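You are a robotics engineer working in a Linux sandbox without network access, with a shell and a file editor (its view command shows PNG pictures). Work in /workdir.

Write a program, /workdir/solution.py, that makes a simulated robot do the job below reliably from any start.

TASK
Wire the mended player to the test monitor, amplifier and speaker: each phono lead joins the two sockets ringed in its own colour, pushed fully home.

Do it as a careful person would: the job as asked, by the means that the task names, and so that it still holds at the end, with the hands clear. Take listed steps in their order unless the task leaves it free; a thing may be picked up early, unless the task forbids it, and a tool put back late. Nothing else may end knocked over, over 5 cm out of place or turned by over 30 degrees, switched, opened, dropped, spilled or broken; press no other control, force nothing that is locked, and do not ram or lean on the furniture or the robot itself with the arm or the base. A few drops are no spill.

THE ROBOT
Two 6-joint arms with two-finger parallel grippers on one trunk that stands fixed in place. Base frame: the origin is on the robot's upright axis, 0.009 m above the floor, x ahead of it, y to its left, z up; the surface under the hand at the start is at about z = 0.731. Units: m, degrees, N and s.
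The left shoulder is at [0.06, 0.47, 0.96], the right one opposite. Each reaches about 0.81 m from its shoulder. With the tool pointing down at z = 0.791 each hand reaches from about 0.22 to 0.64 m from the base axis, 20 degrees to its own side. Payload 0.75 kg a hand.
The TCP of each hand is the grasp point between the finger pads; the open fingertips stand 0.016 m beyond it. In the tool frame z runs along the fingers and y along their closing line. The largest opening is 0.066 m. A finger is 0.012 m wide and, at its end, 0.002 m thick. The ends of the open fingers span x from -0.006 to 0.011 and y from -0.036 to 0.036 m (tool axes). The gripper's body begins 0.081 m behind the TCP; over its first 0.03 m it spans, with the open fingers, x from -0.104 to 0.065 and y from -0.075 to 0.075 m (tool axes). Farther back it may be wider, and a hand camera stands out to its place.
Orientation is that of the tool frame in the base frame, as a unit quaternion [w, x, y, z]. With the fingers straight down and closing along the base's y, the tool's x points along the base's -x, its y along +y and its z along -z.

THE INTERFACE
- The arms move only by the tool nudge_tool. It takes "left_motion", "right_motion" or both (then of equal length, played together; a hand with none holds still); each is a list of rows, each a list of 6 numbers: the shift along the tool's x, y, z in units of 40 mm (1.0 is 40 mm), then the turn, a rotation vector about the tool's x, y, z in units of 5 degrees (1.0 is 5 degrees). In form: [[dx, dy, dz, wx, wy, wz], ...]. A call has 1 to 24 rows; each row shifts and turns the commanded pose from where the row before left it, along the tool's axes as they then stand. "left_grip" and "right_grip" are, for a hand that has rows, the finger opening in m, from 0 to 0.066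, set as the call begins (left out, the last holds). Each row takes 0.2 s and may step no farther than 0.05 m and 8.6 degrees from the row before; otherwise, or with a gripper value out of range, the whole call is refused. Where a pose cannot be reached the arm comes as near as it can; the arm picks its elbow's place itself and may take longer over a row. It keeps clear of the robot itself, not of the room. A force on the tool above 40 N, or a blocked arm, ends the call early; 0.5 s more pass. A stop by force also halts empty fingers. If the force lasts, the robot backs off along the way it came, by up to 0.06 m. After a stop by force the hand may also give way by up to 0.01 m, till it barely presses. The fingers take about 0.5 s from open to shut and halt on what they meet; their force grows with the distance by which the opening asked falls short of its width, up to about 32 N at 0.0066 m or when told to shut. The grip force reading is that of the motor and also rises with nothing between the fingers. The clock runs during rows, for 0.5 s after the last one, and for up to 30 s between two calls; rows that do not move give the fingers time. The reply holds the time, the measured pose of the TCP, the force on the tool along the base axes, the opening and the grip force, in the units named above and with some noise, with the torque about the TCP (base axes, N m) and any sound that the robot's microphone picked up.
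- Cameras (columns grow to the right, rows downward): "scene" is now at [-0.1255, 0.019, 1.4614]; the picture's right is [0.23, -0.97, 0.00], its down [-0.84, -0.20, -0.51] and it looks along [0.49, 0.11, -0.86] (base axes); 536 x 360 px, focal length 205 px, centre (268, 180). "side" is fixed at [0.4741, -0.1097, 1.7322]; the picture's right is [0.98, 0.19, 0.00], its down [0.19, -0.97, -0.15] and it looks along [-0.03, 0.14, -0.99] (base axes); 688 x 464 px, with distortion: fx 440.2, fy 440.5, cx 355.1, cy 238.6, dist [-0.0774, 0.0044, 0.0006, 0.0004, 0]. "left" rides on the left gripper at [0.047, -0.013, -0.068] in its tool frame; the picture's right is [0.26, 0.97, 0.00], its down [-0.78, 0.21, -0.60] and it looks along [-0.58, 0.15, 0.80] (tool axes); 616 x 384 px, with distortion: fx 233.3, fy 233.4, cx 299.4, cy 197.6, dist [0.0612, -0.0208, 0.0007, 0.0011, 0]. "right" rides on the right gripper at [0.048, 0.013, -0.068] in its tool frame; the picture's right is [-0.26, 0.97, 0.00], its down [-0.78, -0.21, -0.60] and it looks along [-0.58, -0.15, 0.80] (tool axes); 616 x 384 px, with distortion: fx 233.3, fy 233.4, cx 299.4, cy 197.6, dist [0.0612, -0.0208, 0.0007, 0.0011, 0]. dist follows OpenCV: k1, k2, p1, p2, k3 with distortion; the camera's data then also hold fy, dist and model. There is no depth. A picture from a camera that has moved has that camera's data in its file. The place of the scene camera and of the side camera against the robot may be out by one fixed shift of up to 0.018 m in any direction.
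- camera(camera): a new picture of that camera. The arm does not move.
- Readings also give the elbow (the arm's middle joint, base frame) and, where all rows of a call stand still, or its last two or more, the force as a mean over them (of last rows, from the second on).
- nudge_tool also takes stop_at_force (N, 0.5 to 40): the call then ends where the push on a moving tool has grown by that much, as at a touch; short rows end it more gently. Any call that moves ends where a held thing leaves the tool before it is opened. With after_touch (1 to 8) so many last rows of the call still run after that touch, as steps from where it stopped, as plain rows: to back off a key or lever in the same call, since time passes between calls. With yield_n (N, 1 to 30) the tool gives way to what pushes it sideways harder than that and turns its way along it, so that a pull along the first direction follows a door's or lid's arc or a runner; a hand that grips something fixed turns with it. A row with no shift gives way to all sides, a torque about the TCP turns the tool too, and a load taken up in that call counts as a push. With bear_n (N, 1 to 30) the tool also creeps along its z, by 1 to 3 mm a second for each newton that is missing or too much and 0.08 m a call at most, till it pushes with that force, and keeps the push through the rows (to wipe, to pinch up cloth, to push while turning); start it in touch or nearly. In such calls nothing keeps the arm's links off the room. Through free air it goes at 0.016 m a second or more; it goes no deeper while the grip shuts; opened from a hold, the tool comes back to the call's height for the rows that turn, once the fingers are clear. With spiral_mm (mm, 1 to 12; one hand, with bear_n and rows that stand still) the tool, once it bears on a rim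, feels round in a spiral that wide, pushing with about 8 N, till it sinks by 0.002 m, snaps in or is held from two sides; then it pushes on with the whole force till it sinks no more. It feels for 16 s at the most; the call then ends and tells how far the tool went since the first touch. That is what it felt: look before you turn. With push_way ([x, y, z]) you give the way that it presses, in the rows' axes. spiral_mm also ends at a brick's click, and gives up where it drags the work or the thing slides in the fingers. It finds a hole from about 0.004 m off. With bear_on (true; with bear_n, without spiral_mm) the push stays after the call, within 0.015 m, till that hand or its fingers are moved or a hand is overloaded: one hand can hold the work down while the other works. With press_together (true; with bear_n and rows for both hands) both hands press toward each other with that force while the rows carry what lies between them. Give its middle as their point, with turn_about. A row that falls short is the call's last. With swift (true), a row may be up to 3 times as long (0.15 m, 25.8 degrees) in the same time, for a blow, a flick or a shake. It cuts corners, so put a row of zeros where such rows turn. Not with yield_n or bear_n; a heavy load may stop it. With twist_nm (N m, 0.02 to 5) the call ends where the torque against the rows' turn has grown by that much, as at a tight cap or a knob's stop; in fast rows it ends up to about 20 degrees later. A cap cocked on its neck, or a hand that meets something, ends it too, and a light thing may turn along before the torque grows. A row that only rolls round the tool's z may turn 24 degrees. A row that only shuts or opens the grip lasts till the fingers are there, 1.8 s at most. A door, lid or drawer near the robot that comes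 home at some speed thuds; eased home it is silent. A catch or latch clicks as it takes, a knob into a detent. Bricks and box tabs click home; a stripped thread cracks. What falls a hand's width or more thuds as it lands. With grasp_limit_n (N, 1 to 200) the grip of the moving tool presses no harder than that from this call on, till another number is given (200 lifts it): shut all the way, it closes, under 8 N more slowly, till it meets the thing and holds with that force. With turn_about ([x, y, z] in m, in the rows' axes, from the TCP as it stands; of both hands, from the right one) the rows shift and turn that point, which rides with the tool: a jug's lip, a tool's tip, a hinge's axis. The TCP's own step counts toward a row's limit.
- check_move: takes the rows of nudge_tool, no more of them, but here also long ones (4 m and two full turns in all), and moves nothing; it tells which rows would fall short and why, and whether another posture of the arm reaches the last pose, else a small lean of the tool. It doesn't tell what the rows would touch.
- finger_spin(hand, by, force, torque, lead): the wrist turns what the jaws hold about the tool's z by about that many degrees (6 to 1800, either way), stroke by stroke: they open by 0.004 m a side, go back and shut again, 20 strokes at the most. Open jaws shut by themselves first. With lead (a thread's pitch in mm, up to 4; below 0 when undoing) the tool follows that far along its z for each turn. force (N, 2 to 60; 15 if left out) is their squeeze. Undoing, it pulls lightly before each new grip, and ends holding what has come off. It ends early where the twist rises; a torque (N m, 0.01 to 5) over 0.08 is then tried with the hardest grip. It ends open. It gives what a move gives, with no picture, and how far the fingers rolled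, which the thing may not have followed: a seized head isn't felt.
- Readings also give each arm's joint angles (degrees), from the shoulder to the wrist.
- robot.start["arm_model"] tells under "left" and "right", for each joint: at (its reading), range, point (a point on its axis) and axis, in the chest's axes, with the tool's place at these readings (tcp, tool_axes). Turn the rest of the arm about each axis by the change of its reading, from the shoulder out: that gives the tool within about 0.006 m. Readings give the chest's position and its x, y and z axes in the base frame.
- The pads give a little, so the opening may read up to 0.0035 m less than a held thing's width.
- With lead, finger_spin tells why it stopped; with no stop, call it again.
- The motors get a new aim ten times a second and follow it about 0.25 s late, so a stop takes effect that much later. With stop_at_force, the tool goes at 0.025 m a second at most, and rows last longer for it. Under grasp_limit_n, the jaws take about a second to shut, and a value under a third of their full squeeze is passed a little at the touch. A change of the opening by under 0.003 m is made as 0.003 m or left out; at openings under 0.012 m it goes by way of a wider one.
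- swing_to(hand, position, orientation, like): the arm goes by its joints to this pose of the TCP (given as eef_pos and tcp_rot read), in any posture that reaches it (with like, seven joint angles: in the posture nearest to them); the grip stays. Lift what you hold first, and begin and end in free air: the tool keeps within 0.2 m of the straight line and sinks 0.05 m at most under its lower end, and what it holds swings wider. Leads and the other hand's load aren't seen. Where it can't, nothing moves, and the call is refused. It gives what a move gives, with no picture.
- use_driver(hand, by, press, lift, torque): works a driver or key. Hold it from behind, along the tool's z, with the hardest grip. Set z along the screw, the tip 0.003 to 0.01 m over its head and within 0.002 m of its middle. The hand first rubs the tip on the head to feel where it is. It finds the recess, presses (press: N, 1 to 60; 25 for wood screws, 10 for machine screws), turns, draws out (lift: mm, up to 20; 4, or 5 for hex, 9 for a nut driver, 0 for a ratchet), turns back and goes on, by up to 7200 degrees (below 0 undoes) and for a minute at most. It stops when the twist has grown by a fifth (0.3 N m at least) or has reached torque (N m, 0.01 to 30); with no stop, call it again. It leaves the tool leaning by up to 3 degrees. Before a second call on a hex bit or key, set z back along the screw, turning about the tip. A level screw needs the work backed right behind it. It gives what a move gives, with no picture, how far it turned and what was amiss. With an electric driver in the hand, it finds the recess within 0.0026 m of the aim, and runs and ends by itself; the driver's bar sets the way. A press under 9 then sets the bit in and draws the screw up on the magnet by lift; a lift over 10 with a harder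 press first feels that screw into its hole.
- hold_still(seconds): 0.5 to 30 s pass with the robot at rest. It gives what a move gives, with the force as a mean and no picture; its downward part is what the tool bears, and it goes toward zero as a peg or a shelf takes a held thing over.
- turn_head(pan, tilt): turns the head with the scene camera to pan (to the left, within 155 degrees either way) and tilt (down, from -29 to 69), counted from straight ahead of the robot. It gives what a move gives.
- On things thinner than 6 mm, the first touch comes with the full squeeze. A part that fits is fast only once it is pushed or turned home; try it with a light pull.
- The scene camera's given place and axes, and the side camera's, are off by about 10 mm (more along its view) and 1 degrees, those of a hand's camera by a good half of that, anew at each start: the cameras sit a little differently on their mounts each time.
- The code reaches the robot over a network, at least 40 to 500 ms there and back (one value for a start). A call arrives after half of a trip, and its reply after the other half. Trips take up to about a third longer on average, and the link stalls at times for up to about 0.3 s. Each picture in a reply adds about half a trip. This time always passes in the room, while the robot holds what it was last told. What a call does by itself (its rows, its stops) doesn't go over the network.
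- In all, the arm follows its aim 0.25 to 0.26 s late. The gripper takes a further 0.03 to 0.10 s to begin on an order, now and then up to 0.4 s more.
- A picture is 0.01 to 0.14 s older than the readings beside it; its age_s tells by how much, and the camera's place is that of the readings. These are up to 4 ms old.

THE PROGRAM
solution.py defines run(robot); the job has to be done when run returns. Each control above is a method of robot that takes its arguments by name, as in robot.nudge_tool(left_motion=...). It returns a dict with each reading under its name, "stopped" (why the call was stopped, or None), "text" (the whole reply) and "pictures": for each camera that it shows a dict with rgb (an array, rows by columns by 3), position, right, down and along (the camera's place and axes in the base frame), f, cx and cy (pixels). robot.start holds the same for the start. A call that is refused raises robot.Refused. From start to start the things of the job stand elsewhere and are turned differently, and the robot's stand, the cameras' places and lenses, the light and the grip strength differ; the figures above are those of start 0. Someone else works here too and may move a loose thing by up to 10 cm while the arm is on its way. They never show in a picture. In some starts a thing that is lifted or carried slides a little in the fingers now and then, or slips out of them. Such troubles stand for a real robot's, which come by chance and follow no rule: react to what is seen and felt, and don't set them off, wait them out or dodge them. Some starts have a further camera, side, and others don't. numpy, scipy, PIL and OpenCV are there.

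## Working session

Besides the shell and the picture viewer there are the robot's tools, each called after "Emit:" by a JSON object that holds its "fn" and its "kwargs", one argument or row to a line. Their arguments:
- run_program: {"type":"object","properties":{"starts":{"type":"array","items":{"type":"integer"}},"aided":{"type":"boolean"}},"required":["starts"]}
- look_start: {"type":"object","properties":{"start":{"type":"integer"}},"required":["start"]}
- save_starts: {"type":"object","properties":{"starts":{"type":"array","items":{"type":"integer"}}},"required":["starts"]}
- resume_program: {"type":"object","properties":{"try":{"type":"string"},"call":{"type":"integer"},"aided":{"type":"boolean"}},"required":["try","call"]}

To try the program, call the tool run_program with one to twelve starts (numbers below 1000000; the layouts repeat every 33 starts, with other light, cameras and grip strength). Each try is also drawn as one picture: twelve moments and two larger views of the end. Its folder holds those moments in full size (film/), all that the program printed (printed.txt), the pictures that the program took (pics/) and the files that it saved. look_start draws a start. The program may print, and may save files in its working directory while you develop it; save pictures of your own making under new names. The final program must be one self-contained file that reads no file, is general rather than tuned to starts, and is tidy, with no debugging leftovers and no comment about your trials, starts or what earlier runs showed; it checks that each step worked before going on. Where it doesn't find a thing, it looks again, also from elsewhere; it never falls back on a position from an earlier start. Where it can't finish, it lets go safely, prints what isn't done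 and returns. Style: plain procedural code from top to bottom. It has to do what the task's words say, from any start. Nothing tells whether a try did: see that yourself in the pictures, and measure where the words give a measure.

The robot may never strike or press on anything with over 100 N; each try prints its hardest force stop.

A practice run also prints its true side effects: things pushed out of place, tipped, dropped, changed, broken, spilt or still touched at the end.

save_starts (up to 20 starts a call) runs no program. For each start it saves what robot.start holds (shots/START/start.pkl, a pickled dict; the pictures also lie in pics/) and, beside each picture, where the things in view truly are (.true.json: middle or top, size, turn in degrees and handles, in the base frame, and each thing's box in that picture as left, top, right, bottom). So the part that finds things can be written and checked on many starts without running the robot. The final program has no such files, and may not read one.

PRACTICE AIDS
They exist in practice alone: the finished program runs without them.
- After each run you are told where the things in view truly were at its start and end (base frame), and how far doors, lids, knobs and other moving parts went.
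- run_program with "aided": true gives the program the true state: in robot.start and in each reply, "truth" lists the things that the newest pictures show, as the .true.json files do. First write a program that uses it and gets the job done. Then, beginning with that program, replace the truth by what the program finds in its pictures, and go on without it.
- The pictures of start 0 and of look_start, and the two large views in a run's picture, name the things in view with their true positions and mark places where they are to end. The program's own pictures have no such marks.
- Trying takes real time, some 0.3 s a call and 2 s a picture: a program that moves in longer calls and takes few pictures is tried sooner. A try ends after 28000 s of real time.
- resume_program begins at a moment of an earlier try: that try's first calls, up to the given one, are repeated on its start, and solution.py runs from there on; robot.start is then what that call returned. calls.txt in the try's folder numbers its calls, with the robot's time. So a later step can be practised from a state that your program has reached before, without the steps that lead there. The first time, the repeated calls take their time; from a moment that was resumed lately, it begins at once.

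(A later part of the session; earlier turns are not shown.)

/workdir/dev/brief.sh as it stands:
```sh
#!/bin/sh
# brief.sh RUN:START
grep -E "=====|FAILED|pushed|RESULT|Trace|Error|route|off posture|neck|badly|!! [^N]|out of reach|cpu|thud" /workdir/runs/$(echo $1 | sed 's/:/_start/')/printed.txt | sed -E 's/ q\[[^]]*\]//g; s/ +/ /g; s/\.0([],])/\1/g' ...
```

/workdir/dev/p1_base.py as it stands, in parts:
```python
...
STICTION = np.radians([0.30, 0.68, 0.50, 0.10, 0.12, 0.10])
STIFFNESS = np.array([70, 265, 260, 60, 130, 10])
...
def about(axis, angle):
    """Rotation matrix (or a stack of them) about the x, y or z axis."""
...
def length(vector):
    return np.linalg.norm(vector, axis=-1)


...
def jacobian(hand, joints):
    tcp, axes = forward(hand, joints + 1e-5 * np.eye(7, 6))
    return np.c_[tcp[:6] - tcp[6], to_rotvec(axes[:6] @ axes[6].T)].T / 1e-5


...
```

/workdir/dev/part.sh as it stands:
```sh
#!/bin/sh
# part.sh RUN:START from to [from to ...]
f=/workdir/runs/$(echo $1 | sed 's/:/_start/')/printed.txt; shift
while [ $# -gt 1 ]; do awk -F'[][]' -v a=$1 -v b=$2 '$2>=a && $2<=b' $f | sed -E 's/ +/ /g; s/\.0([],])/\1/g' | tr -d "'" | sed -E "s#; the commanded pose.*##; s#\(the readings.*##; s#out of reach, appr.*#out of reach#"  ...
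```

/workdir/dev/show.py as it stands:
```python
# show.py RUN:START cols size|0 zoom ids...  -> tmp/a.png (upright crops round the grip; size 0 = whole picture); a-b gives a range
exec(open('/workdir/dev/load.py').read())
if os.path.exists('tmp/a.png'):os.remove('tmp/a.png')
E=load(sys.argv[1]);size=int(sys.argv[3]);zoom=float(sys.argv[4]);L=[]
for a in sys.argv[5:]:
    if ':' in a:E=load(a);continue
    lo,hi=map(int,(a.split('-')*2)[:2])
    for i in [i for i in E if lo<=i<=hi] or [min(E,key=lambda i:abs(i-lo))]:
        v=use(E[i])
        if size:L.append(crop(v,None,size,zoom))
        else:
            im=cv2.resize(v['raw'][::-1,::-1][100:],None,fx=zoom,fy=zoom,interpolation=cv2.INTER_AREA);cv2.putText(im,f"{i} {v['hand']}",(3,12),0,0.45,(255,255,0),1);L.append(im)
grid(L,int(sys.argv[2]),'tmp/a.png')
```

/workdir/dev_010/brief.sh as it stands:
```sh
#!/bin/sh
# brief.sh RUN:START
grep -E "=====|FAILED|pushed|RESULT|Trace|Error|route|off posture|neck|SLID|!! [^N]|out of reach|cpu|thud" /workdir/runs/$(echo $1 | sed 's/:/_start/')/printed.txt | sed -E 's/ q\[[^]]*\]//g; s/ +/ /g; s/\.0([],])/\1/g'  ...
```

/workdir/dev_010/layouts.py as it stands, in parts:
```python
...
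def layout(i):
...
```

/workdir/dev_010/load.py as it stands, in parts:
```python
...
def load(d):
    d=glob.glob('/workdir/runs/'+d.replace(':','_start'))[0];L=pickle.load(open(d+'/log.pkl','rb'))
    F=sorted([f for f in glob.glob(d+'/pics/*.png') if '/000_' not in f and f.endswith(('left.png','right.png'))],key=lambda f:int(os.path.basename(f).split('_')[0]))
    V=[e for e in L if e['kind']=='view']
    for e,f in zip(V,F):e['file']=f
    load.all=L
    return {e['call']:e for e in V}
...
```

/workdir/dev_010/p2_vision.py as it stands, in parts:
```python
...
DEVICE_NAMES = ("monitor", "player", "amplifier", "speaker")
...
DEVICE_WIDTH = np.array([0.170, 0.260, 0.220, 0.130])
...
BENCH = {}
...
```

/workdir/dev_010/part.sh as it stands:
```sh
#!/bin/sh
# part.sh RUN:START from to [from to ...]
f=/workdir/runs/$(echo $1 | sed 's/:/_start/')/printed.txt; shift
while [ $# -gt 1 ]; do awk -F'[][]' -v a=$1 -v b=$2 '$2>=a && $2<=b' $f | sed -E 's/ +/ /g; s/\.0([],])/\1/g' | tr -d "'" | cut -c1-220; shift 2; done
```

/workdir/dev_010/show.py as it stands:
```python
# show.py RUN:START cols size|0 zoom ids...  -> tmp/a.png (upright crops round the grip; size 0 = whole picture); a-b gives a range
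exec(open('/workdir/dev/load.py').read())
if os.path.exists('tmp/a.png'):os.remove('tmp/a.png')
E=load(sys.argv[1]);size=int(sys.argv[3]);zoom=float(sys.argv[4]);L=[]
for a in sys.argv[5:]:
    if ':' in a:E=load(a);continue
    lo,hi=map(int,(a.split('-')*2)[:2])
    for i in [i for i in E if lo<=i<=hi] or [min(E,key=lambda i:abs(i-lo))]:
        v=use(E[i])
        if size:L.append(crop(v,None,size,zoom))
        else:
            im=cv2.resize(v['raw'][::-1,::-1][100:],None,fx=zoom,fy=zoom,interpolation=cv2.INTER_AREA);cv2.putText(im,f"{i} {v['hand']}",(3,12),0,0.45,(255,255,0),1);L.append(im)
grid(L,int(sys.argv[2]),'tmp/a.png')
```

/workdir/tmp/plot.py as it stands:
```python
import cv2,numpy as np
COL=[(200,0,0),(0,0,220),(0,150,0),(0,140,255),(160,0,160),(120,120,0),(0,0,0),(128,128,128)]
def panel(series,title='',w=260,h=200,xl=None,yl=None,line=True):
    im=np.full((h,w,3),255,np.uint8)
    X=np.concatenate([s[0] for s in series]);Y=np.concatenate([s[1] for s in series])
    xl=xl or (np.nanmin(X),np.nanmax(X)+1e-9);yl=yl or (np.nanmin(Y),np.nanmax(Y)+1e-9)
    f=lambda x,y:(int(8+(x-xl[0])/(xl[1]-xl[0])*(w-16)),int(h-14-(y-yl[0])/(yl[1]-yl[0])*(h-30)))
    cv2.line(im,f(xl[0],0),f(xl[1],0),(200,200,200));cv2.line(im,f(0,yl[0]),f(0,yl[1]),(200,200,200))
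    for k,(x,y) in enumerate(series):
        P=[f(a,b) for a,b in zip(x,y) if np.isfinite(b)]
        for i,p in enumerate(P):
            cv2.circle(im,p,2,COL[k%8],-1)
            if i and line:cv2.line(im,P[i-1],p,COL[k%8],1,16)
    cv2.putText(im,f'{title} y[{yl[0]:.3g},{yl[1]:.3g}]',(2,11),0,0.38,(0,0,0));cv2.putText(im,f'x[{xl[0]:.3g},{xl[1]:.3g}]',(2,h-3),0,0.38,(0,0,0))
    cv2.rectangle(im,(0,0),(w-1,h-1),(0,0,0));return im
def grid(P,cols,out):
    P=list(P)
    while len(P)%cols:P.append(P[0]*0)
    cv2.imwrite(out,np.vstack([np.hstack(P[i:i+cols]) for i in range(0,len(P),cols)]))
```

```bash
cd /workdir && cat > tmp/t22.py <<'E'
exec(open('/workdir/dev/load.py').read());exec(open('/workdir/dev/layouts.py').read());np.set_printoptions(precision=0)
for i in range(33):
    layout(i);T={}
    for c in ['scene','side','left','right']:
        try:d=json.load(open(f'/workdir/shots/{i}/pics/000_{c}.true.json'))
        except: continue
        for t in d['things']:T[t['name']]=t
    for n,t in T.items():
        if 'lead' not in n:continue
        C=np.array(t['corners']);pts=np.vstack([np.linspace(C[k],C[(k+1)%4],30) for k in range(4)])
        for k,((x,y,yaw),w) in enumerate(zip(BENCH['devices'],DEVICE_WIDTH)):
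            loc=(pts-[x,y,0])@about('z',yaw);m=(loc[:,0]>0.004)&(abs(loc[:,1])<w/2)
            if m.any():print(i,n[:5],DEVICE_NAMES[k],'depth %.0f'%(loc[m,0].max()*1000),'halfw',w*500,[tuple(int(v) for v in p[:2]) for p in (C-[x,y,0])@about('z',yaw)*1000])
for d,dev in(('011:4','monitor'),('011:7','monitor'),('011:6','player')):
  E=load(d);last=None;D=None
  for i in sorted(E):
    T=E[i]['truth'] or [];L=[t for t in T if t['name']=='white phono lead'];D=([t for t in T if dev in t['name']] or [D])[0]
    if not L or not D:continue
    C=((np.array(L[0]['corners'])-D['centre'])@about('z',np.radians(D['yaw']+90))+[.088,0,D['size'][2]/2])*1000
    if last is None or abs(C-last)[2:].max()>25:print(d,i,[tuple(int(v) for v in p) for p in C],D['centre'],D['yaw']);last=C
E
python3 tmp/t22.py
```

```text
4 white monitor depth 79 halfw 85.0 [(-69, -157), (-33, -181), (79, -3), (50, 18)]
4 white player depth 17 halfw 130.0 [(-69, 72), (-33, 48), (79, 226), (50, 248)]
6 white player depth 21 halfw 130.0 [(-114, -73), (-74, -93), (20, 93), (-9, 112)]
7 white monitor depth 84 halfw 85.0 [(-72, -136), (-37, -161), (84, 9), (56, 33)]
7 white player depth 7 halfw 130.0 [(-70, 94), (-35, 68), (86, 240), (58, 263)]
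11 yello player depth 49 halfw 130.0 [(-73, -62), (-32, -79), (48, 114), (23, 129)]
13 red p speaker depth 13 halfw 65.0 [(-90, 211), (-18, 19), (12, 30), (-48, 229)]
14 white monitor depth 10 halfw 85.0 [(-61, -265), (-17, -273), (10, -63), (-23, -55)]
16 white monitor depth 8 halfw 85.0 [(-67, -165), (-24, -173), (8, 38), (-23, 42)]
21 red p amplifier depth 40 halfw 110.0 [(-93, 68), (15, -112), (39, -95), (-54, 89)]
29 red p speaker depth 10 halfw 65.0 [(-104, 236), (-19, 46), (9, 58), (-64, 253)]
31 red p amplifier depth 38 halfw 110.0 [(-80, 115), (11, -73), (37, -59), (-40, 133)]
011:4 2 [(-67, -157, 6), (-31, -181, 6), (81, -3, 1), (52, 18, 1)] [0.604, 0.293, 0.841] -92.0
011:4 211 [(-84, -103, 24), (-58, -207, 6), (86, -16, 1), (79, -11, 1)] [0.597, 0.3, 0.841] -97.0
011:4 304 [(-134, -149, 15), (-84, -245, 6), (49, -52, 1), (42, -40, 1)] [0.597, 0.299, 0.841] -97.0
011:4 484 [(-138, -139, 12), (-14, -264, 34), (-5, -263, 36), (42, -40, 1)] [0.597, 0.299, 0.841] -97.0
011:4 535 [(-142, -134, 10), (-14, -264, 34), (49, -47, 1), (42, -40, 1)] [0.597, 0.299, 0.841] -97.0
011:4 624 [(-141, -125, 53), (-22, -261, 34), (-13, -261, 36), (38, -39, 1)] [0.6, 0.298, 0.841] -96.0
011:4 650 [(-144, -117, 53), (-22, -261, 34), (45, -50, 1), (38, -39, 1)] [0.6, 0.298, 0.841] -96.0
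011:4 661 [(-175, -126, 6), (-22, -261, 34), (-13, -261, 36), (34, -55, 1)] [0.6, 0.298, 0.841] -96.0
011:4 693 [(-158, -174, 6), (-13, -261, 36), (39, -63, 1), (24, -56, 1)] [0.6, 0.298, 0.841] -96.0
011:4 738 [(-163, -154, 52), (-22, -261, 34), (-13, -261, 36), (33, -56, 1)] [0.6, 0.298, 0.841] -96.0
011:4 776 [(-157, -175, 6), (-13, -261, 36), (39, -63, 1), (23, -58, 1)] [0.6, 0.298, 0.841] -96.0
011:4 828 [(-171, -147, 6), (-22, -261, 34), (-13, -261, 36), (31, -58, 1)] [0.6, 0.298, 0.841] -96.0
011:4 845 [(-166, -148, 52), (-13, -261, 36), (38, -63, 1), (27, -57, 1)] [0.6, 0.298, 0.841] -96.0
011:4 881 [(-24, -260, 31), (-13, -261, 36), (35, -59, 1), (-171, -34, 6)] [0.6, 0.298, 0.841] -96.0
011:4 968 [(-27, -257, 31), (-16, -258, 36), (35, -59, 1), (-175, -31, 49)] [0.6, 0.298, 0.841] -96.0
011:7 2 [(-70, -136, 6), (-35, -161, 6), (86, 9, 1), (58, 33, 1)] [0.62, 0.211, 0.831] -94.0
011:7 152 [(-57, -123, 6), (-44, -171, 14), (95, 6, 1), (84, 13, 1)] [0.604, 0.225, 0.831] -105.0
011:7 258 [(-45, -266, 6), (-43, -271, 6), (60, -14, 1), (52, -14, 1)] [0.607, 0.211, 0.831] -96.0
011:6 2 [(-116, -73, 6), (-76, -93, 6), (18, 93, 1), (-11, 112, 2)] [0.594, -0.034, 0.772] -95.0
011:6 123 [(-169, -65, 6), (-169, -65, 6), (-9, 109, 2), (-34, 131, 2)] [0.583, -0.041, 0.772] -89.0
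011:6 210 [(-120, -8, 24), (-120, -8, 24), (-6, 143, 32), (-18, 149, 7)] [0.584, -0.041, 0.772] -89.0
011:6 214 [(-143, -35, 13), (-143, -35, 13), (-12, 127, 6), (-40, 150, 2)] [0.584, -0.041, 0.772] -89.0
011:6 406 [(-27, -93, 5), (-27, -93, 5), (-9, 126, 3), (-39, 123, 10)] [0.449, 0.003, 0.772] -98.0
011:6 557 [(-66, -13, 23), (-51, -24, 6), (-2, 153, 3), (-44, 166, 13)] [0.458, -0.046, 0.772] -88.0
011:6 656 [(-66, -12, 24), (-49, -23, 6), (-10, 159, 32), (-49, 163, 54)] [0.458, -0.046, 0.772] -88.0
011:6 659 [(-73, -21, 13), (-44, -14, 35), (22, 84, 117), (-27, 101, 78)] [0.498, -0.035, 0.772] -101.0
011:6 661 [(-67, -10, 27), (-44, -14, 35), (31, 113, 102), (-24, 118, 71)] [0.498, -0.035, 0.772] -101.0
011:6 663 [(-81, 11, 25), (-66, -13, 31), (45, 26, 103), (-6, 60, 52)] [0.498, -0.035, 0.772] -101.0
011:6 665 [(-83, 1, 15), (-44, -14, 35), (11, 76, 124), (-45, 92, 88)] [0.498, -0.035, 0.772] -101.0
011:6 673 [(-149, 100, 24), (-106, -46, 6), (-44, -14, 35), (-92, 100, 26)] [0.498, -0.035, 0.772] -101.0
011:6 711 [(-68, 122, 51), (-69, -17, 28), (23, -56, 93), (-10, 97, 65)] [0.502, -0.035, 0.772] -101.0
011:6 715 [(-95, 139, 21), (-68, -17, 28), (13, 7, 88), (-43, 152, 40)] [0.502, -0.035, 0.772] -101.0
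011:6 717 [(-103, 116, 42), (-68, -17, 27), (-8, -43, 107), (-50, 106, 69)] [0.502, -0.035, 0.772] -101.0
011:6 726 [(-115, 150, 22), (-66, -17, 32), (-44, -15, 35), (-85, 169, 44)] [0.502, -0.035, 0.772] -101.0
011:6 747 [(-68, -14, 28), (19, -56, 91), (12, 85, 85), (-27, 122, 51)] [0.503, -0.035, 0.772] -101.0
011:6 749 [(-68, -14, 28), (21, -77, 76), (29, 58, 82), (-4, 109, 60)] [0.503, -0.035, 0.772] -101.0
011:6 751 [(-68, -14, 27), (14, 7, 86), (-1, 141, 63), (-34, 145, 30)] [0.503, -0.035, 0.772] -101.0
011:6 753 [(-83, 118, 52), (-67, -16, 27), (-6, -45, 106), (-39, 98, 90)] [0.503, -0.035, 0.772] -101.0
011:6 762 [(-104, 10, 2), (-44, -14, 35), (-55, 122, 66), (-82, 145, 25)] [0.503, -0.035, 0.772] -101.0
011:6 869 [(-87, 146, 29), (-67, -17, 26), (-44, -14, 35), (-87, 146, 19)] [0.503, -0.035, 0.772] -101.0
011:6 875 [(-104, 147, 37), (-67, -16, 26), (-44, -14, 35), (-68, 138, 76)] [0.503, -0.035, 0.772] -101.0
011:6 878 [(-93, 25, 2), (-44, -14, 35), (-3, 124, 50), (-4, 124, 55)] [0.503, -0.035, 0.772] -101.0
011:6 882 [(-82, 55, 5), (-67, -16, 26), (6, 18, 88), (-2, 88, 68)] [0.503, -0.035, 0.772] -101.0
011:6 884 [(-86, 29, 2), (-44, -14, 35), (-5, 115, 65), (-9, 117, 78)] [0.503, -0.035, 0.772] -101.0
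011:6 892 [(-140, 128, 54), (-65, -16, 28), (-44, -14, 35), (-102, 147, 18)] [0.503, -0.035, 0.772] -101.0
011:6 928 [(-67, -15, 26), (-12, 11, 78), (-54, 135, 31), (-63, 138, 51)] [0.519, -0.038, 0.772] -100.0
011:6 932 [(-68, -17, 26), (1, -17, 102), (-27, 129, 20), (-33, 133, 37)] [0.528, -0.048, 0.772] -94.0
011:6 944 [(-117, -120, 14), (-105, -120, 19), (-29, 64, 8), (-68, 85, 45)] [0.528, -0.048, 0.772] -94.0
011:6 996 [(-63, 1, 21), (-12, -205, 101), (14, -198, 109), (-6, 41, 65)] [0.528, -0.048, 0.772] -94.0
011:6 998 [(-63, 2, 22), (-6, -211, 43), (20, -204, 52), (-7, 38, 63)] [0.528, -0.048, 0.772] -94.0
```

```bash
cd /workdir
sh dev/part.sh 011:6 195 305 | grep -v "look\|held \[" | cut -c1-170; cat > dev/devs.py <<'E'
# devs.py RUN:START : true device moves
exec(open('/workdir/dev/load.py').read())
for d in sys.argv[1:]:
  E=load(d);last={}
  for i in sorted(E):
    for t in E[i]['truth'] or []:
        k=[k for k,n in enumerate(DEVICE_NAMES) if n in t['name']]
        if not k:continue
        now=np.r_[np.array(t['centre'])*1000,t['yaw']*2,t['tilt']*2];k=k[0]
        if k in last and abs(now-last[k][1]).max()>4:print(d,'%d-%d'%(last[k][0],i),DEVICE_NAMES[k],((now-last[k][1])/[1,1,1,2,2]).round().astype(int));last[k]=(i,now)
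        else:last[k]=(i,last.get(k,(0,now))[1])
E
python3 dev/devs.py 011:1 011:2 011:3 011:5 011:6 011:7 011:9
```

```text
[198] scan 6 of 6 b(258,-91,79) y(336,78,-86) b(215,-85,83) y(292,74,-84) w(332,-131,-91 c0.4) w(387,-67,-79)
[198] ===== left 35/0/0 c0.2 q[-54 52 74 -34 25 52] (white, [387, -67], -79) -> left 35/None/-24 c1.7 q[-55 55 65 34 24 -85] 2
[205] shut 11.0 [-1.7 0.3 2.3] [-0.4 -2.2 1. ]
[210] ring [-2. -0.4 -0.6] 48 2
[214] ring [-2.1 -0.4 -0.6] 0
[251] !! stopped in row 4 (left hand): the force on the tool passed its limit at 40 N 
[251] pushed 33 6.673 11.058 [-0.5 1. 3.2] missed
[253] missed
[254] FAILED push
[290] scan 5 of 6 y(327,81,-93 c1.0) y(292,75,-85) w(320,-94,-106) b(214,-85,84 c1.0) b(237,-89,88 c1.0)
[290] ===== right 27/15/0 c0.6 q[ 61 55 65 -12 85 156] (white, [320, -94], -106) -> right 27/None/0 c0.9 q[ 40 32 103 -39 30 76] 4
[302] !! stopped in row 5 (right hand): the force on the tool passed its limit at 44 N 
[304] !! stopped in row 3 (right hand): the force on the tool passed its limit at 44 N 
[305] !! stopped in row 6 (right hand): the force on the tool passed its limit at 40 N 
011:5 743-746 amplifier [-9  8  0 -5  0]
011:5 769-776 amplifier [-5 -5  0  4  0]
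011:6 116-123 player [-11  -7   0   6   0]
011:6 214-254 player [-8  9  0 -7  0]
011:6 254-267 player [-133   31    0    0    0]
011:6 379-386 player [ 5  2  0 -1  0]
011:6 543-546 player [ 9  2  0 -4  0]
011:6 548-557 player [  2 -49   0  13   0]
011:6 656-659 player [ 40  11   0 -13   0]
011:6 745-747 player [5 0 0 0 0]
011:6 925-928 player [16 -3  0  1  0]
011:6 930-932 player [  9 -10   0   6   0]
011:6 1100-1112 player [10  5  0 -4  0]
011:7 112-124 monitor [-15  20   0 -15   0]
011:7 143-152 monitor [-1 -6  0  4  0]
011:7 169-176 monitor [ 2 -7  0  4  0]
011:7 248-258 monitor [ 1 -7  0  5  0]
011:7 338-344 monitor [-3  3  0 -3  0]
011:7 404-440 monitor [ 6 -4  0  3  0]
011:9 329-357 speaker [ 5 -1  0  1  0]
```

```bash
cd /workdir && rm -f tmp/a.png; python3 dev/show.py 011:6 3 0 0.85 206-272 011:5 741-752; sed -n '254,268p' runs/011_start6/calls.txt | tr '\n' ';'
```

```text
254 524.8 s camera;255 528.5 s nudge_tool;256 530.4 s nudge_tool;257 532.2 s nudge_tool;258 533.9 s nudge_tool;259 535.6 s nudge_tool;260 537.2 s nudge_tool;261 539.0 s nudge_tool;262 540.3 s nudge_tool;263 542.2 s nudge_tool;264 547.8 s nudge_tool;265 549.9 s nudge_tool;266 551.2 s nudge_tool;267 551.4 s camera;268 556.0 s nudge_tool;
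```

View /workdir/tmp/a.png

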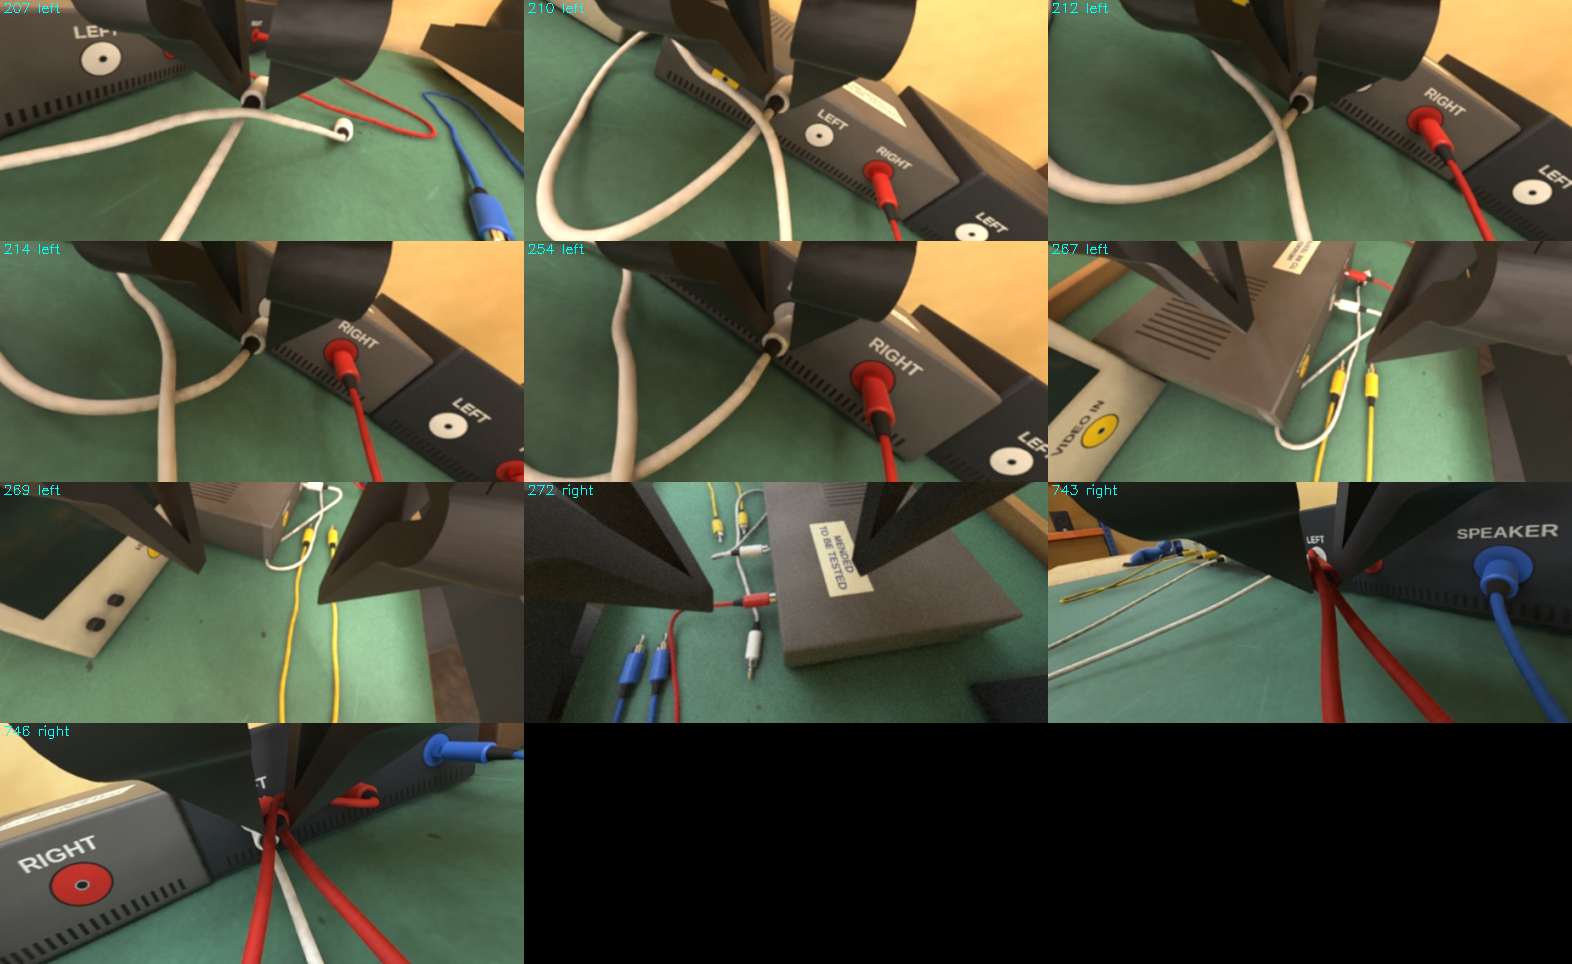

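```bash
cd /workdir && rm -f tmp/a.png; python3 dev/show.py 011:5 8 130 1.5 552-557 715-741 011:1 512-545 011:3 478-483 590-640 011:9 582-612 720-742; for s in 1 3 5 7 9; do grep -h "socket" runs/011_start$s/printed.txt | awk -v s=$s '{print s, $0}' | sed -E 's/ +/ /g; s/\[[^]]*\] ([0-9]+) proud/\1/; s/socket/s/; s/ tilt.*//; s/(\.[0-9])[0-9]+/\1/g; s/TRUE \[ ?([-0-9.]+).*/T\1/' | tr '\n' ';'; echo; done
```

```text
1 [84] s 3 34 0.0 0.5 T0.1;1 [178] s 1 34 0.1 0.5 T0.4;1 [275] s 2 35 -1.2 0.3 T0.5;1 [348] s 7 35 -1.3 0.5 T1.1;1 [405] s 5 34 0.3 0.5 T0.4;1 [458] s 6 35 -0.2 0.5 T0.6;1 [515] s 0 36 7.2 0.6 T-4.7;1 [543] s 0 34 4.0 0.5 T-0.6;1 [679] s 4 34 -0.4 0.4 T-0.2;1 [683] s 7 28 0.1 0.7 T1.1;1 [686] s 6 29 -0.2 0.7 T-0.3;1 [688] s 5 29 -0.5 0.7 T-0.5;1 [691] s 4 27 -0.7 0.7 T-0.2;1 [695] s 3 28 0.1 0.7 T0.1;1 [697] s 2 29 -0.3 0.4 T0.5;1 [699] s 1 25 0.7 0.7 T0.5;1 [701] s 0 24 2.7 0.7 T-0.7;
3 [87] s 5 34 0.3 0.5 T-0.4;3 [170] s 6 34 0.0 0.5 T-0.4;3 [229] s 0 35 2.3 0.5 T-0.1;3 [279] s 1 31 1.3 0.6 T-1.1;3 [379] s 3 35 -0.0 0.6 T0.1;3 [430] s 7 35 0.9 0.5 T0.8;3 [481] s 2 29 12.0 0.3 T-5.7;3 [573] s 4 27 -1.6 0.5 T-0.4;3 [577] s 7 28 0.3 0.7 T0.8;3 [580] s 6 30 0.7 0.7 T-0.5;3 [582] s 5 30 -0.5 0.7 T-0.5;3 [585] s 4 28 -2.9 0.4 T-0.4;3 [588] s 3 30 0.6 0.7 T0.1;3 [590] s 2 35 9.3 0.5 T-4.9;3 [616] s 1 27 0.9 0.7 T1.2;3 [618] s 0 28 1.6 0.7 T-0.1;3 [620] s 0 27 1.5 0.7 T-0.1;3 [622] s 1 27 1.0 0.7 T1.2;3 [624] s 2 24 3.3 0.1 T-4.6;3 [627] s 2 30 9.7 0.5 T-4.6;3 [673] s 3 29 0.9 0.7 T-0.9;3 [676] s 4 28 -0.0 0.6 T-0.3;3 [678] s 5 25 0.7 0.7 T-0.5;3 [681] s 6 30 0.6 0.7 T-0.5;3 [684] s 7 28 0.4 0.7 T0.8;
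5 [117] s 2 35 -1.6 0.5 T-0.2;5 [199] s 4 34 -0.4 0.5 T-0.2;5 [270] s 5 35 -0.5 0.6 T-0.5;5 [350] s 1 35 -2.2 0.5 T-0.7;5 [420] s 0 34 -2.0 0.5 T0.1;5 [476] s 6 34 -2.0 0.5 T0.2;5 [671] s 7 28 0.6 0.5 T1.2;5 [700] s 7 29 0.2 0.7 T1.2;5 [702] s 6 26 0.3 0.7 T0.1;5 [704] s 5 25 -0.2 0.7 T-0.5;5 [706] s 4 29 -0.2 0.7 T-0.2;5 [712] s 2 28 0.7 0.5 T-0.2;5 [714] s 1 28 0.2 0.7 T-0.7;5 [716] s 0 26 -0.5 0.7 T0.1;5 [840] s 3 27 -1.6 0.5 T0.5;5 [844] s 7 29 -0.0 0.7 T1.2;5 [846] s 6 19 -0.7 0.7 T-0.4;5 [848] s 5 30 0.3 0.7 T-0.4;5 [850] s 4 29 2.0 0.5 T-1.2;5 [854] s 3 29 -0.6 0.7 T0.5;5 [856] s 2 27 0.2 0.5 T-0.3;5 [858] s 1 27 0.5 0.7 T-0.8;5 [860] s 0 26 -0.4 0.7 T0.1;
7 [314] s 2 15 -2.1 0.7 T-0.2;7 [440] s 0 34 -2.7 0.5 T-0.4;7 [564] s 1 35 -1.4 0.5 T0.1;7 [626] s 3 34 0.0 0.6 T-0.1;7 [699] s 7 35 0.2 0.6 T0.5;7 [776] s 5 35 -0.0 0.6 T0.1;7 [836] s 6 34 4.5 0.6 T-6.5;7 [865] s 6 35 1.2 0.6 T-0.4;
9 [133] s 5 33 -3.0 0.6 T-0.6;9 [204] s 0 35 1.4 0.5 T0.8;9 [283] s 2 34 -1.9 0.3 T-0.2;9 [357] s 7 34 -2.4 0.6 T0.1;9 [427] s 1 33 0.3 0.6 T0.4;9 [503] s 3 34 -1.6 0.5 T-0.4;9 [585] s 4 34 9.1 0.7 T-5.4;9 [612] s 4 32 3.1 0.5 T-4.2;9 [708] s 6 34 -2.2 0.6 T0.1;9 [712] s 7 28 -0.6 0.7 T1.;9 [714] s 6 26 -1.7 0.7 T0.1;9 [716] s 5 26 -0.1 0.7 T-0.5;9 [718] s 4 33 3.1 0.9 T-4.2;9 [745] s 3 28 0.6 0.7 T-0.4;9 [747] s 2 27 0.0 0.7 T-0.;9 [749] s 1 26 0.4 0.7 T0.3;9 [751] s 0 26 -0.0 0.7 T-0.2;
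```

View /workdir/tmp/a.png

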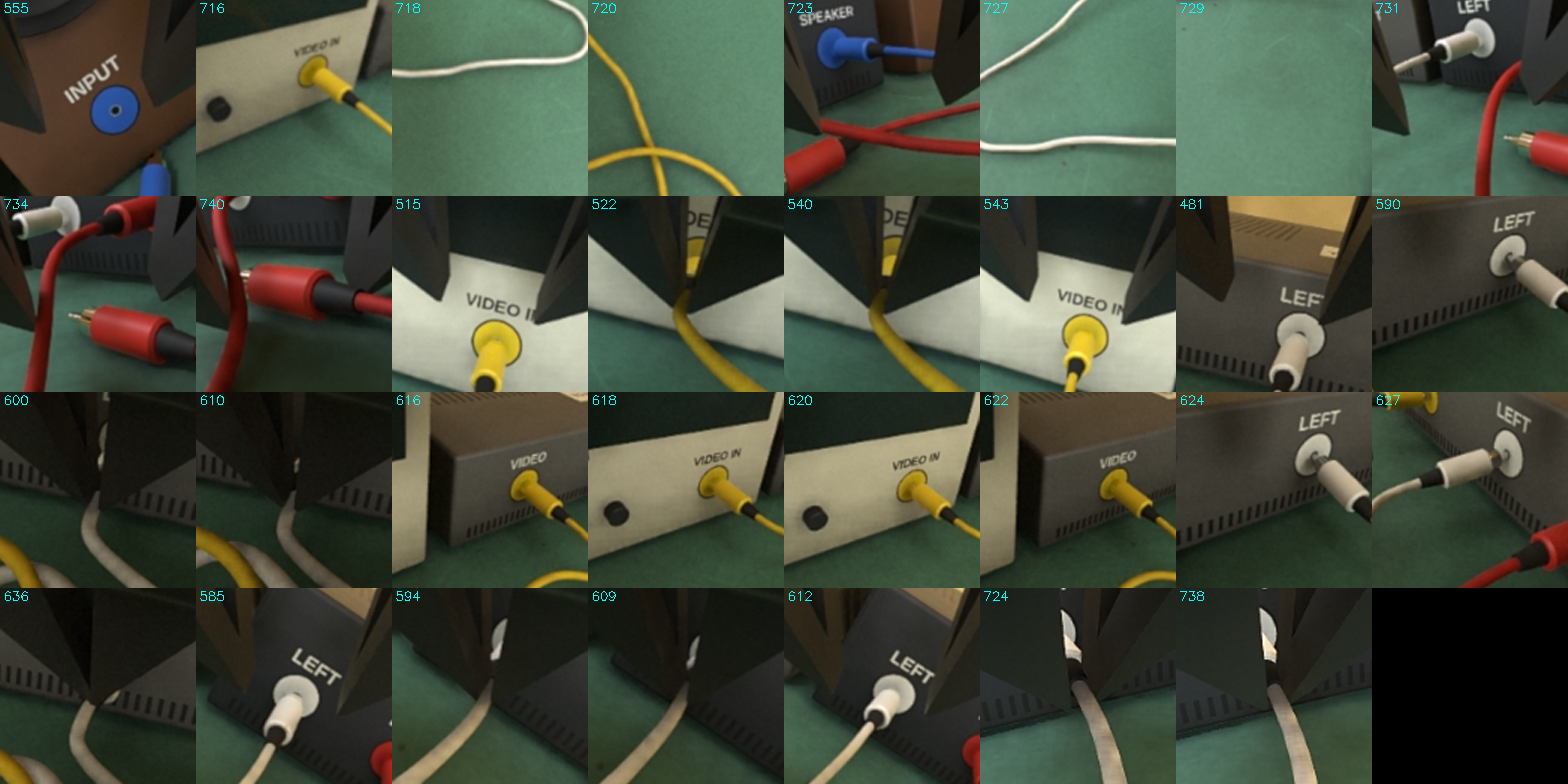

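```bash
cd /workdir && sh dev/part.sh 011:5 695 698 717 744 | grep -v "socket\|check"| cut -c1-200; sh dev/part.sh 011:1 594 598 | cut -c1-200;  sh dev/part.sh 011:7 474 478 | cut -c1-200; sh dev/brief.sh 011:1 | grep -v None | grep =====;  sh dev/brief.sh 011:5 | grep -v None | grep =====; rm -f tmp/a.png; python3 dev/show.py 011:5 3 0 0.85 718 720 723 731 011:1 598 011:7 478
```

```text
[698] scan 0 of 1 
[720] scan 1 of 1 r(531,-189,-58 c1.0)
[720] ===== right 43/30/0 c2.9 q[ 46 50 82 -58 51 114] (red, [531, -189], -58) -> right 43/None/12 c1.7 q[ 51 58 59 -45 31 82] 3
[723] look 0 [4.8 1.5 0.5] 6.675 [-28.3 -8.6 0.7] 1.0 1.0 0.012
[723] FAILED pick
[729] scan 1 of 1 r(535,-188,92 c1.0)
[729] ===== right 43/-30/0 c1.6 q[ 21 43 98 84 27 -116] (red, [535, -188], 92) -> right 43/None/12 c1.7 q[ 51 58 59 -45 31 82] 3
[731] look 0 [ 0.9 0.5 -0.2] 6.061 [-0.2 -0. -0.8] 1.0 1.0 0.052
[734] look 0 [-1.6 -1.2 1.1] 7.119 [ 0.4 0. -0.2] 1.0 1.0 -0.18
[740] look 0 [ 0.8 0.7 -0.5] 6.6 [-0.6 -0. 0.7] 0.906 0.958 -0.131
[741] shut 11.1 [-1.5 1.8 0.4] [ 0.7 -2.7 0.1]
[743] held [-0.6 0.1 -0.2] [-2. -0.3 -2.3] 0.65 -0.202 7
[594] scan 1 of 1 w(304,64,-14)
[594] ===== right 27/15/0 c1.7 q[ 75 58 59 -31 58 89] (white, [304, 64], -14) -> right 27/None/0 c0.9 q[ 44 45 79 -28 38 58] 4
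[598] look 0 [ 2.6 -2. 0.2] 6.425 [ 1.7 15.2 1.5] 0.219 0.344 -0.824
[598] FAILED pick
[475] look 0 [ 0.3 -0. -0.2] 7.076 [ 0.3 0.3 -0.9] 0.812 0.885 0.139
[476] shut 14.0 [-5.9 5.7 6. ] [-1.3 1.4 0.2]
[478] FAILED pick
[95] ===== left 0/0/0 c0.0 (white, [416, 122], -54) -> left 0/0/0 c0.0 (white, [320, 77], 30)
[189] ===== right 43/180/0 c0.8 (white, [369, 93], -82) -> right 43/180/0 c0.0 (white, [416, -253], -90)
[549] ===== left 0/0/0 c0.0 (white, [383, 146], -65) -> left 0/0/0 c0.0 (white, [324, 59], 30)
[574] ===== left 15/180/0 c0.0 (white, [300, 68], -19) -> left 15/180/0 c0.0 (white, [324, 59], 30)
[604] ===== left 15/0/0 c0.0 (white, [304, 73], -38) -> left 15/0/0 c0.0 (white, [330, -1], 0)
[583] ===== right 43/200/0 c0.4 (blue, [569, -356], 154) -> right 43/180/0 c0.1 (blue, [380, -239], 90)
[756] ===== right 43/160/0 c2.5 (red, [549, -143], -180) -> right 43/180/0 c0.0 (red, [406, -277], 90)
```

View /workdir/tmp/a.png

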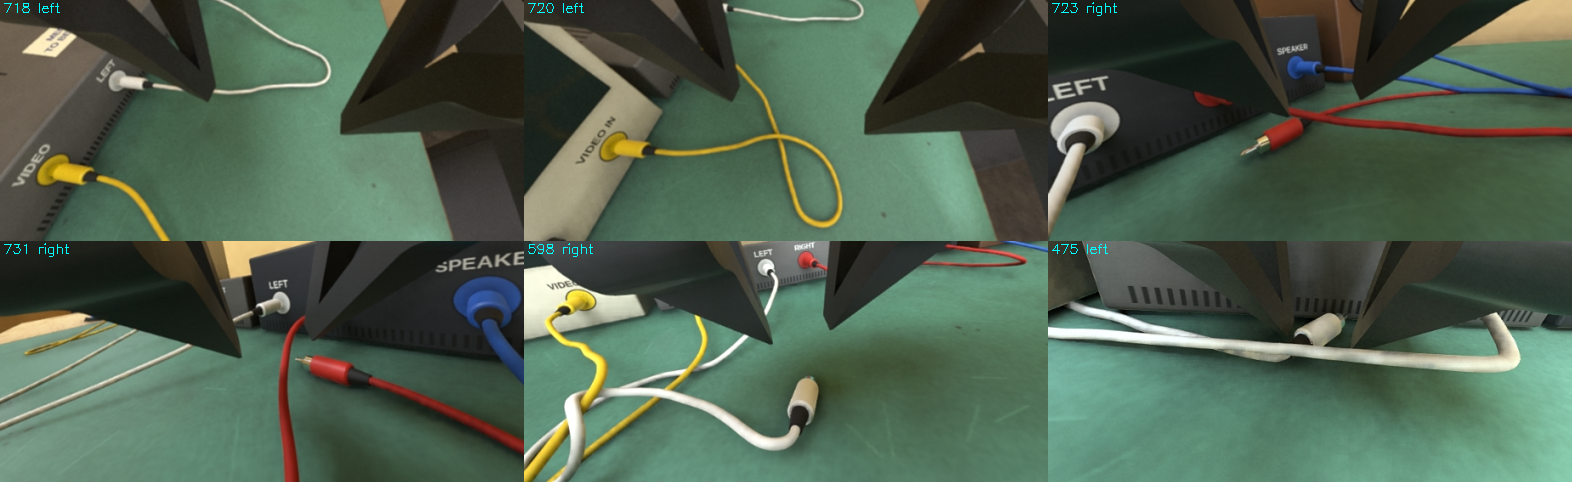

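```bash
cd /workdir
cat > tmp/t23.py <<'E'
exec(open('/workdir/dev/load.py').read());np.set_printoptions(precision=1)
A=[];B=[]
for s in (1,2,3,4,5,6,7,9):
    E=load('011:%d'%s)
    for i,e in E.items():
        h=e['view']['hand'];a=e['arm'][h];J=jacobian(h,a['joints'])[:3]
        lag=a['joints']-a['aim']-a['preload'];lag=lag-np.clip(lag,-STICTION,STICTION)
        F=np.linalg.lstsq(J.T/STIFFNESS[:,None],lag,rcond=None)[0]
        (A if a['opening']>.02 else B).append((length(F),s,i,F))
print('empty',np.percentile([a[0] for a in A],[50,90,99]),'held',np.percentile([a[0] for a in B],[50,75,90]))
print(' '.join('%d:%d %s'%b[1:] for b in sorted(B,key=lambda b:-b[0])[:40]))
print(' '.join('%d:%d %s'%b[1:] for b in sorted(A,key=lambda b:-b[0])[:16]))
E
python3 tmp/t23.py | sed -E 's/ +/ /g'
```

```text
empty [ 2.5 7.5 19.8] held [ 4.7 7.9 13.9]
7:58 [ 15.2 19.5 -17.4] 4:263 [-11.3 26.4 9. ] 7:89 [ 12.8 16.7 -15.3] 5:746 [-11.8 -22. -3.3] 4:421 [ 11.6 8.7 -19. ] 4:261 [-11.7 17.6 8.4] 7:219 [ 11.2 15.8 -11.8] 6:543 [ 6.9 -13.9 -16.4] 6:579 [-14.9 9. 12.5] 6:546 [ 9.8 -7.4 -17.4] 6:656 [ 10.4 -15. -10.7] 7:195 [ 10.1 14.6 -11.4] 4:415 [ 13.5 8. -13.8] 6:582 [-12.5 10.3 11.1] 1:316 [-16.5 -2.6 9.8] 6:577 [-13.7 8.2 10.8] 2:579 [ 11. 3.5 -15.3] 7:248 [ 8.7 11.9 -11.9] 6:925 [ 7.5 -12.8 -11.8] 6:1100 [-7.4 -0. 17.3] 5:743 [ 9.6 6. -14.3] 2:445 [-13.5 9.1 7.1] 6:928 [-12.2 8.3 7.1] 4:903 [ 1.7 13.3 -9.1] 7:169 [ 7.1 11.4 -8.5] 1:226 [ -9.4 -11.7 5.1] 6:254 [12.1 -7.9 -6. ] 4:907 [ 1. 13. -8.] 6:663 [-7.8 10.4 7.8] 4:259 [-2.2 11.5 -9.5] 6:930 [-11.5 4.2 8.3] 5:596 [10.8 2.5 -9.4] 7:952 [ 9.8 -4. -9.8] 5:776 [ 5.1 3.5 -13.1] 2:201 [-8.9 -9.6 5.5] 2:335 [-11.1 5.9 5.6] 1:429 [-10.6 -5.7 6.2] 4:911 [ 0.2 12.2 -5.5] 9:677 [-11. -6.2 3.7] 1:321 [-10. -3.2 7.6]
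6:426 [-3.7 -8. 40.7] 6:568 [-19.3 20.2 16.2] 6:570 [-18.5 20.1 16.5] 6:463 [ 11.3 -6. -25.1] 6:301 [-13.4 -1.5 22.3] 6:572 [-13.1 16.2 14. ] 6:650 [ 10.3 -17.6 -13.7] 4:895 [-15.9 -12.8 12.6] 6:653 [ 11.4 -16.3 -12.8] 6:532 [ 7.3 -7.3 -19.7] 4:890 [-14.2 -12.1 10.5] 2:77 [-11.2 -16. 6.3] 6:336 [ 11.4 -6.3 -15.1] 6:648 [ 9.6 -13.9 -10.5] 6:455 [ 6.2 -6.2 -17.5] 6:413 [ 6.3 -6.5 -17. ]
```

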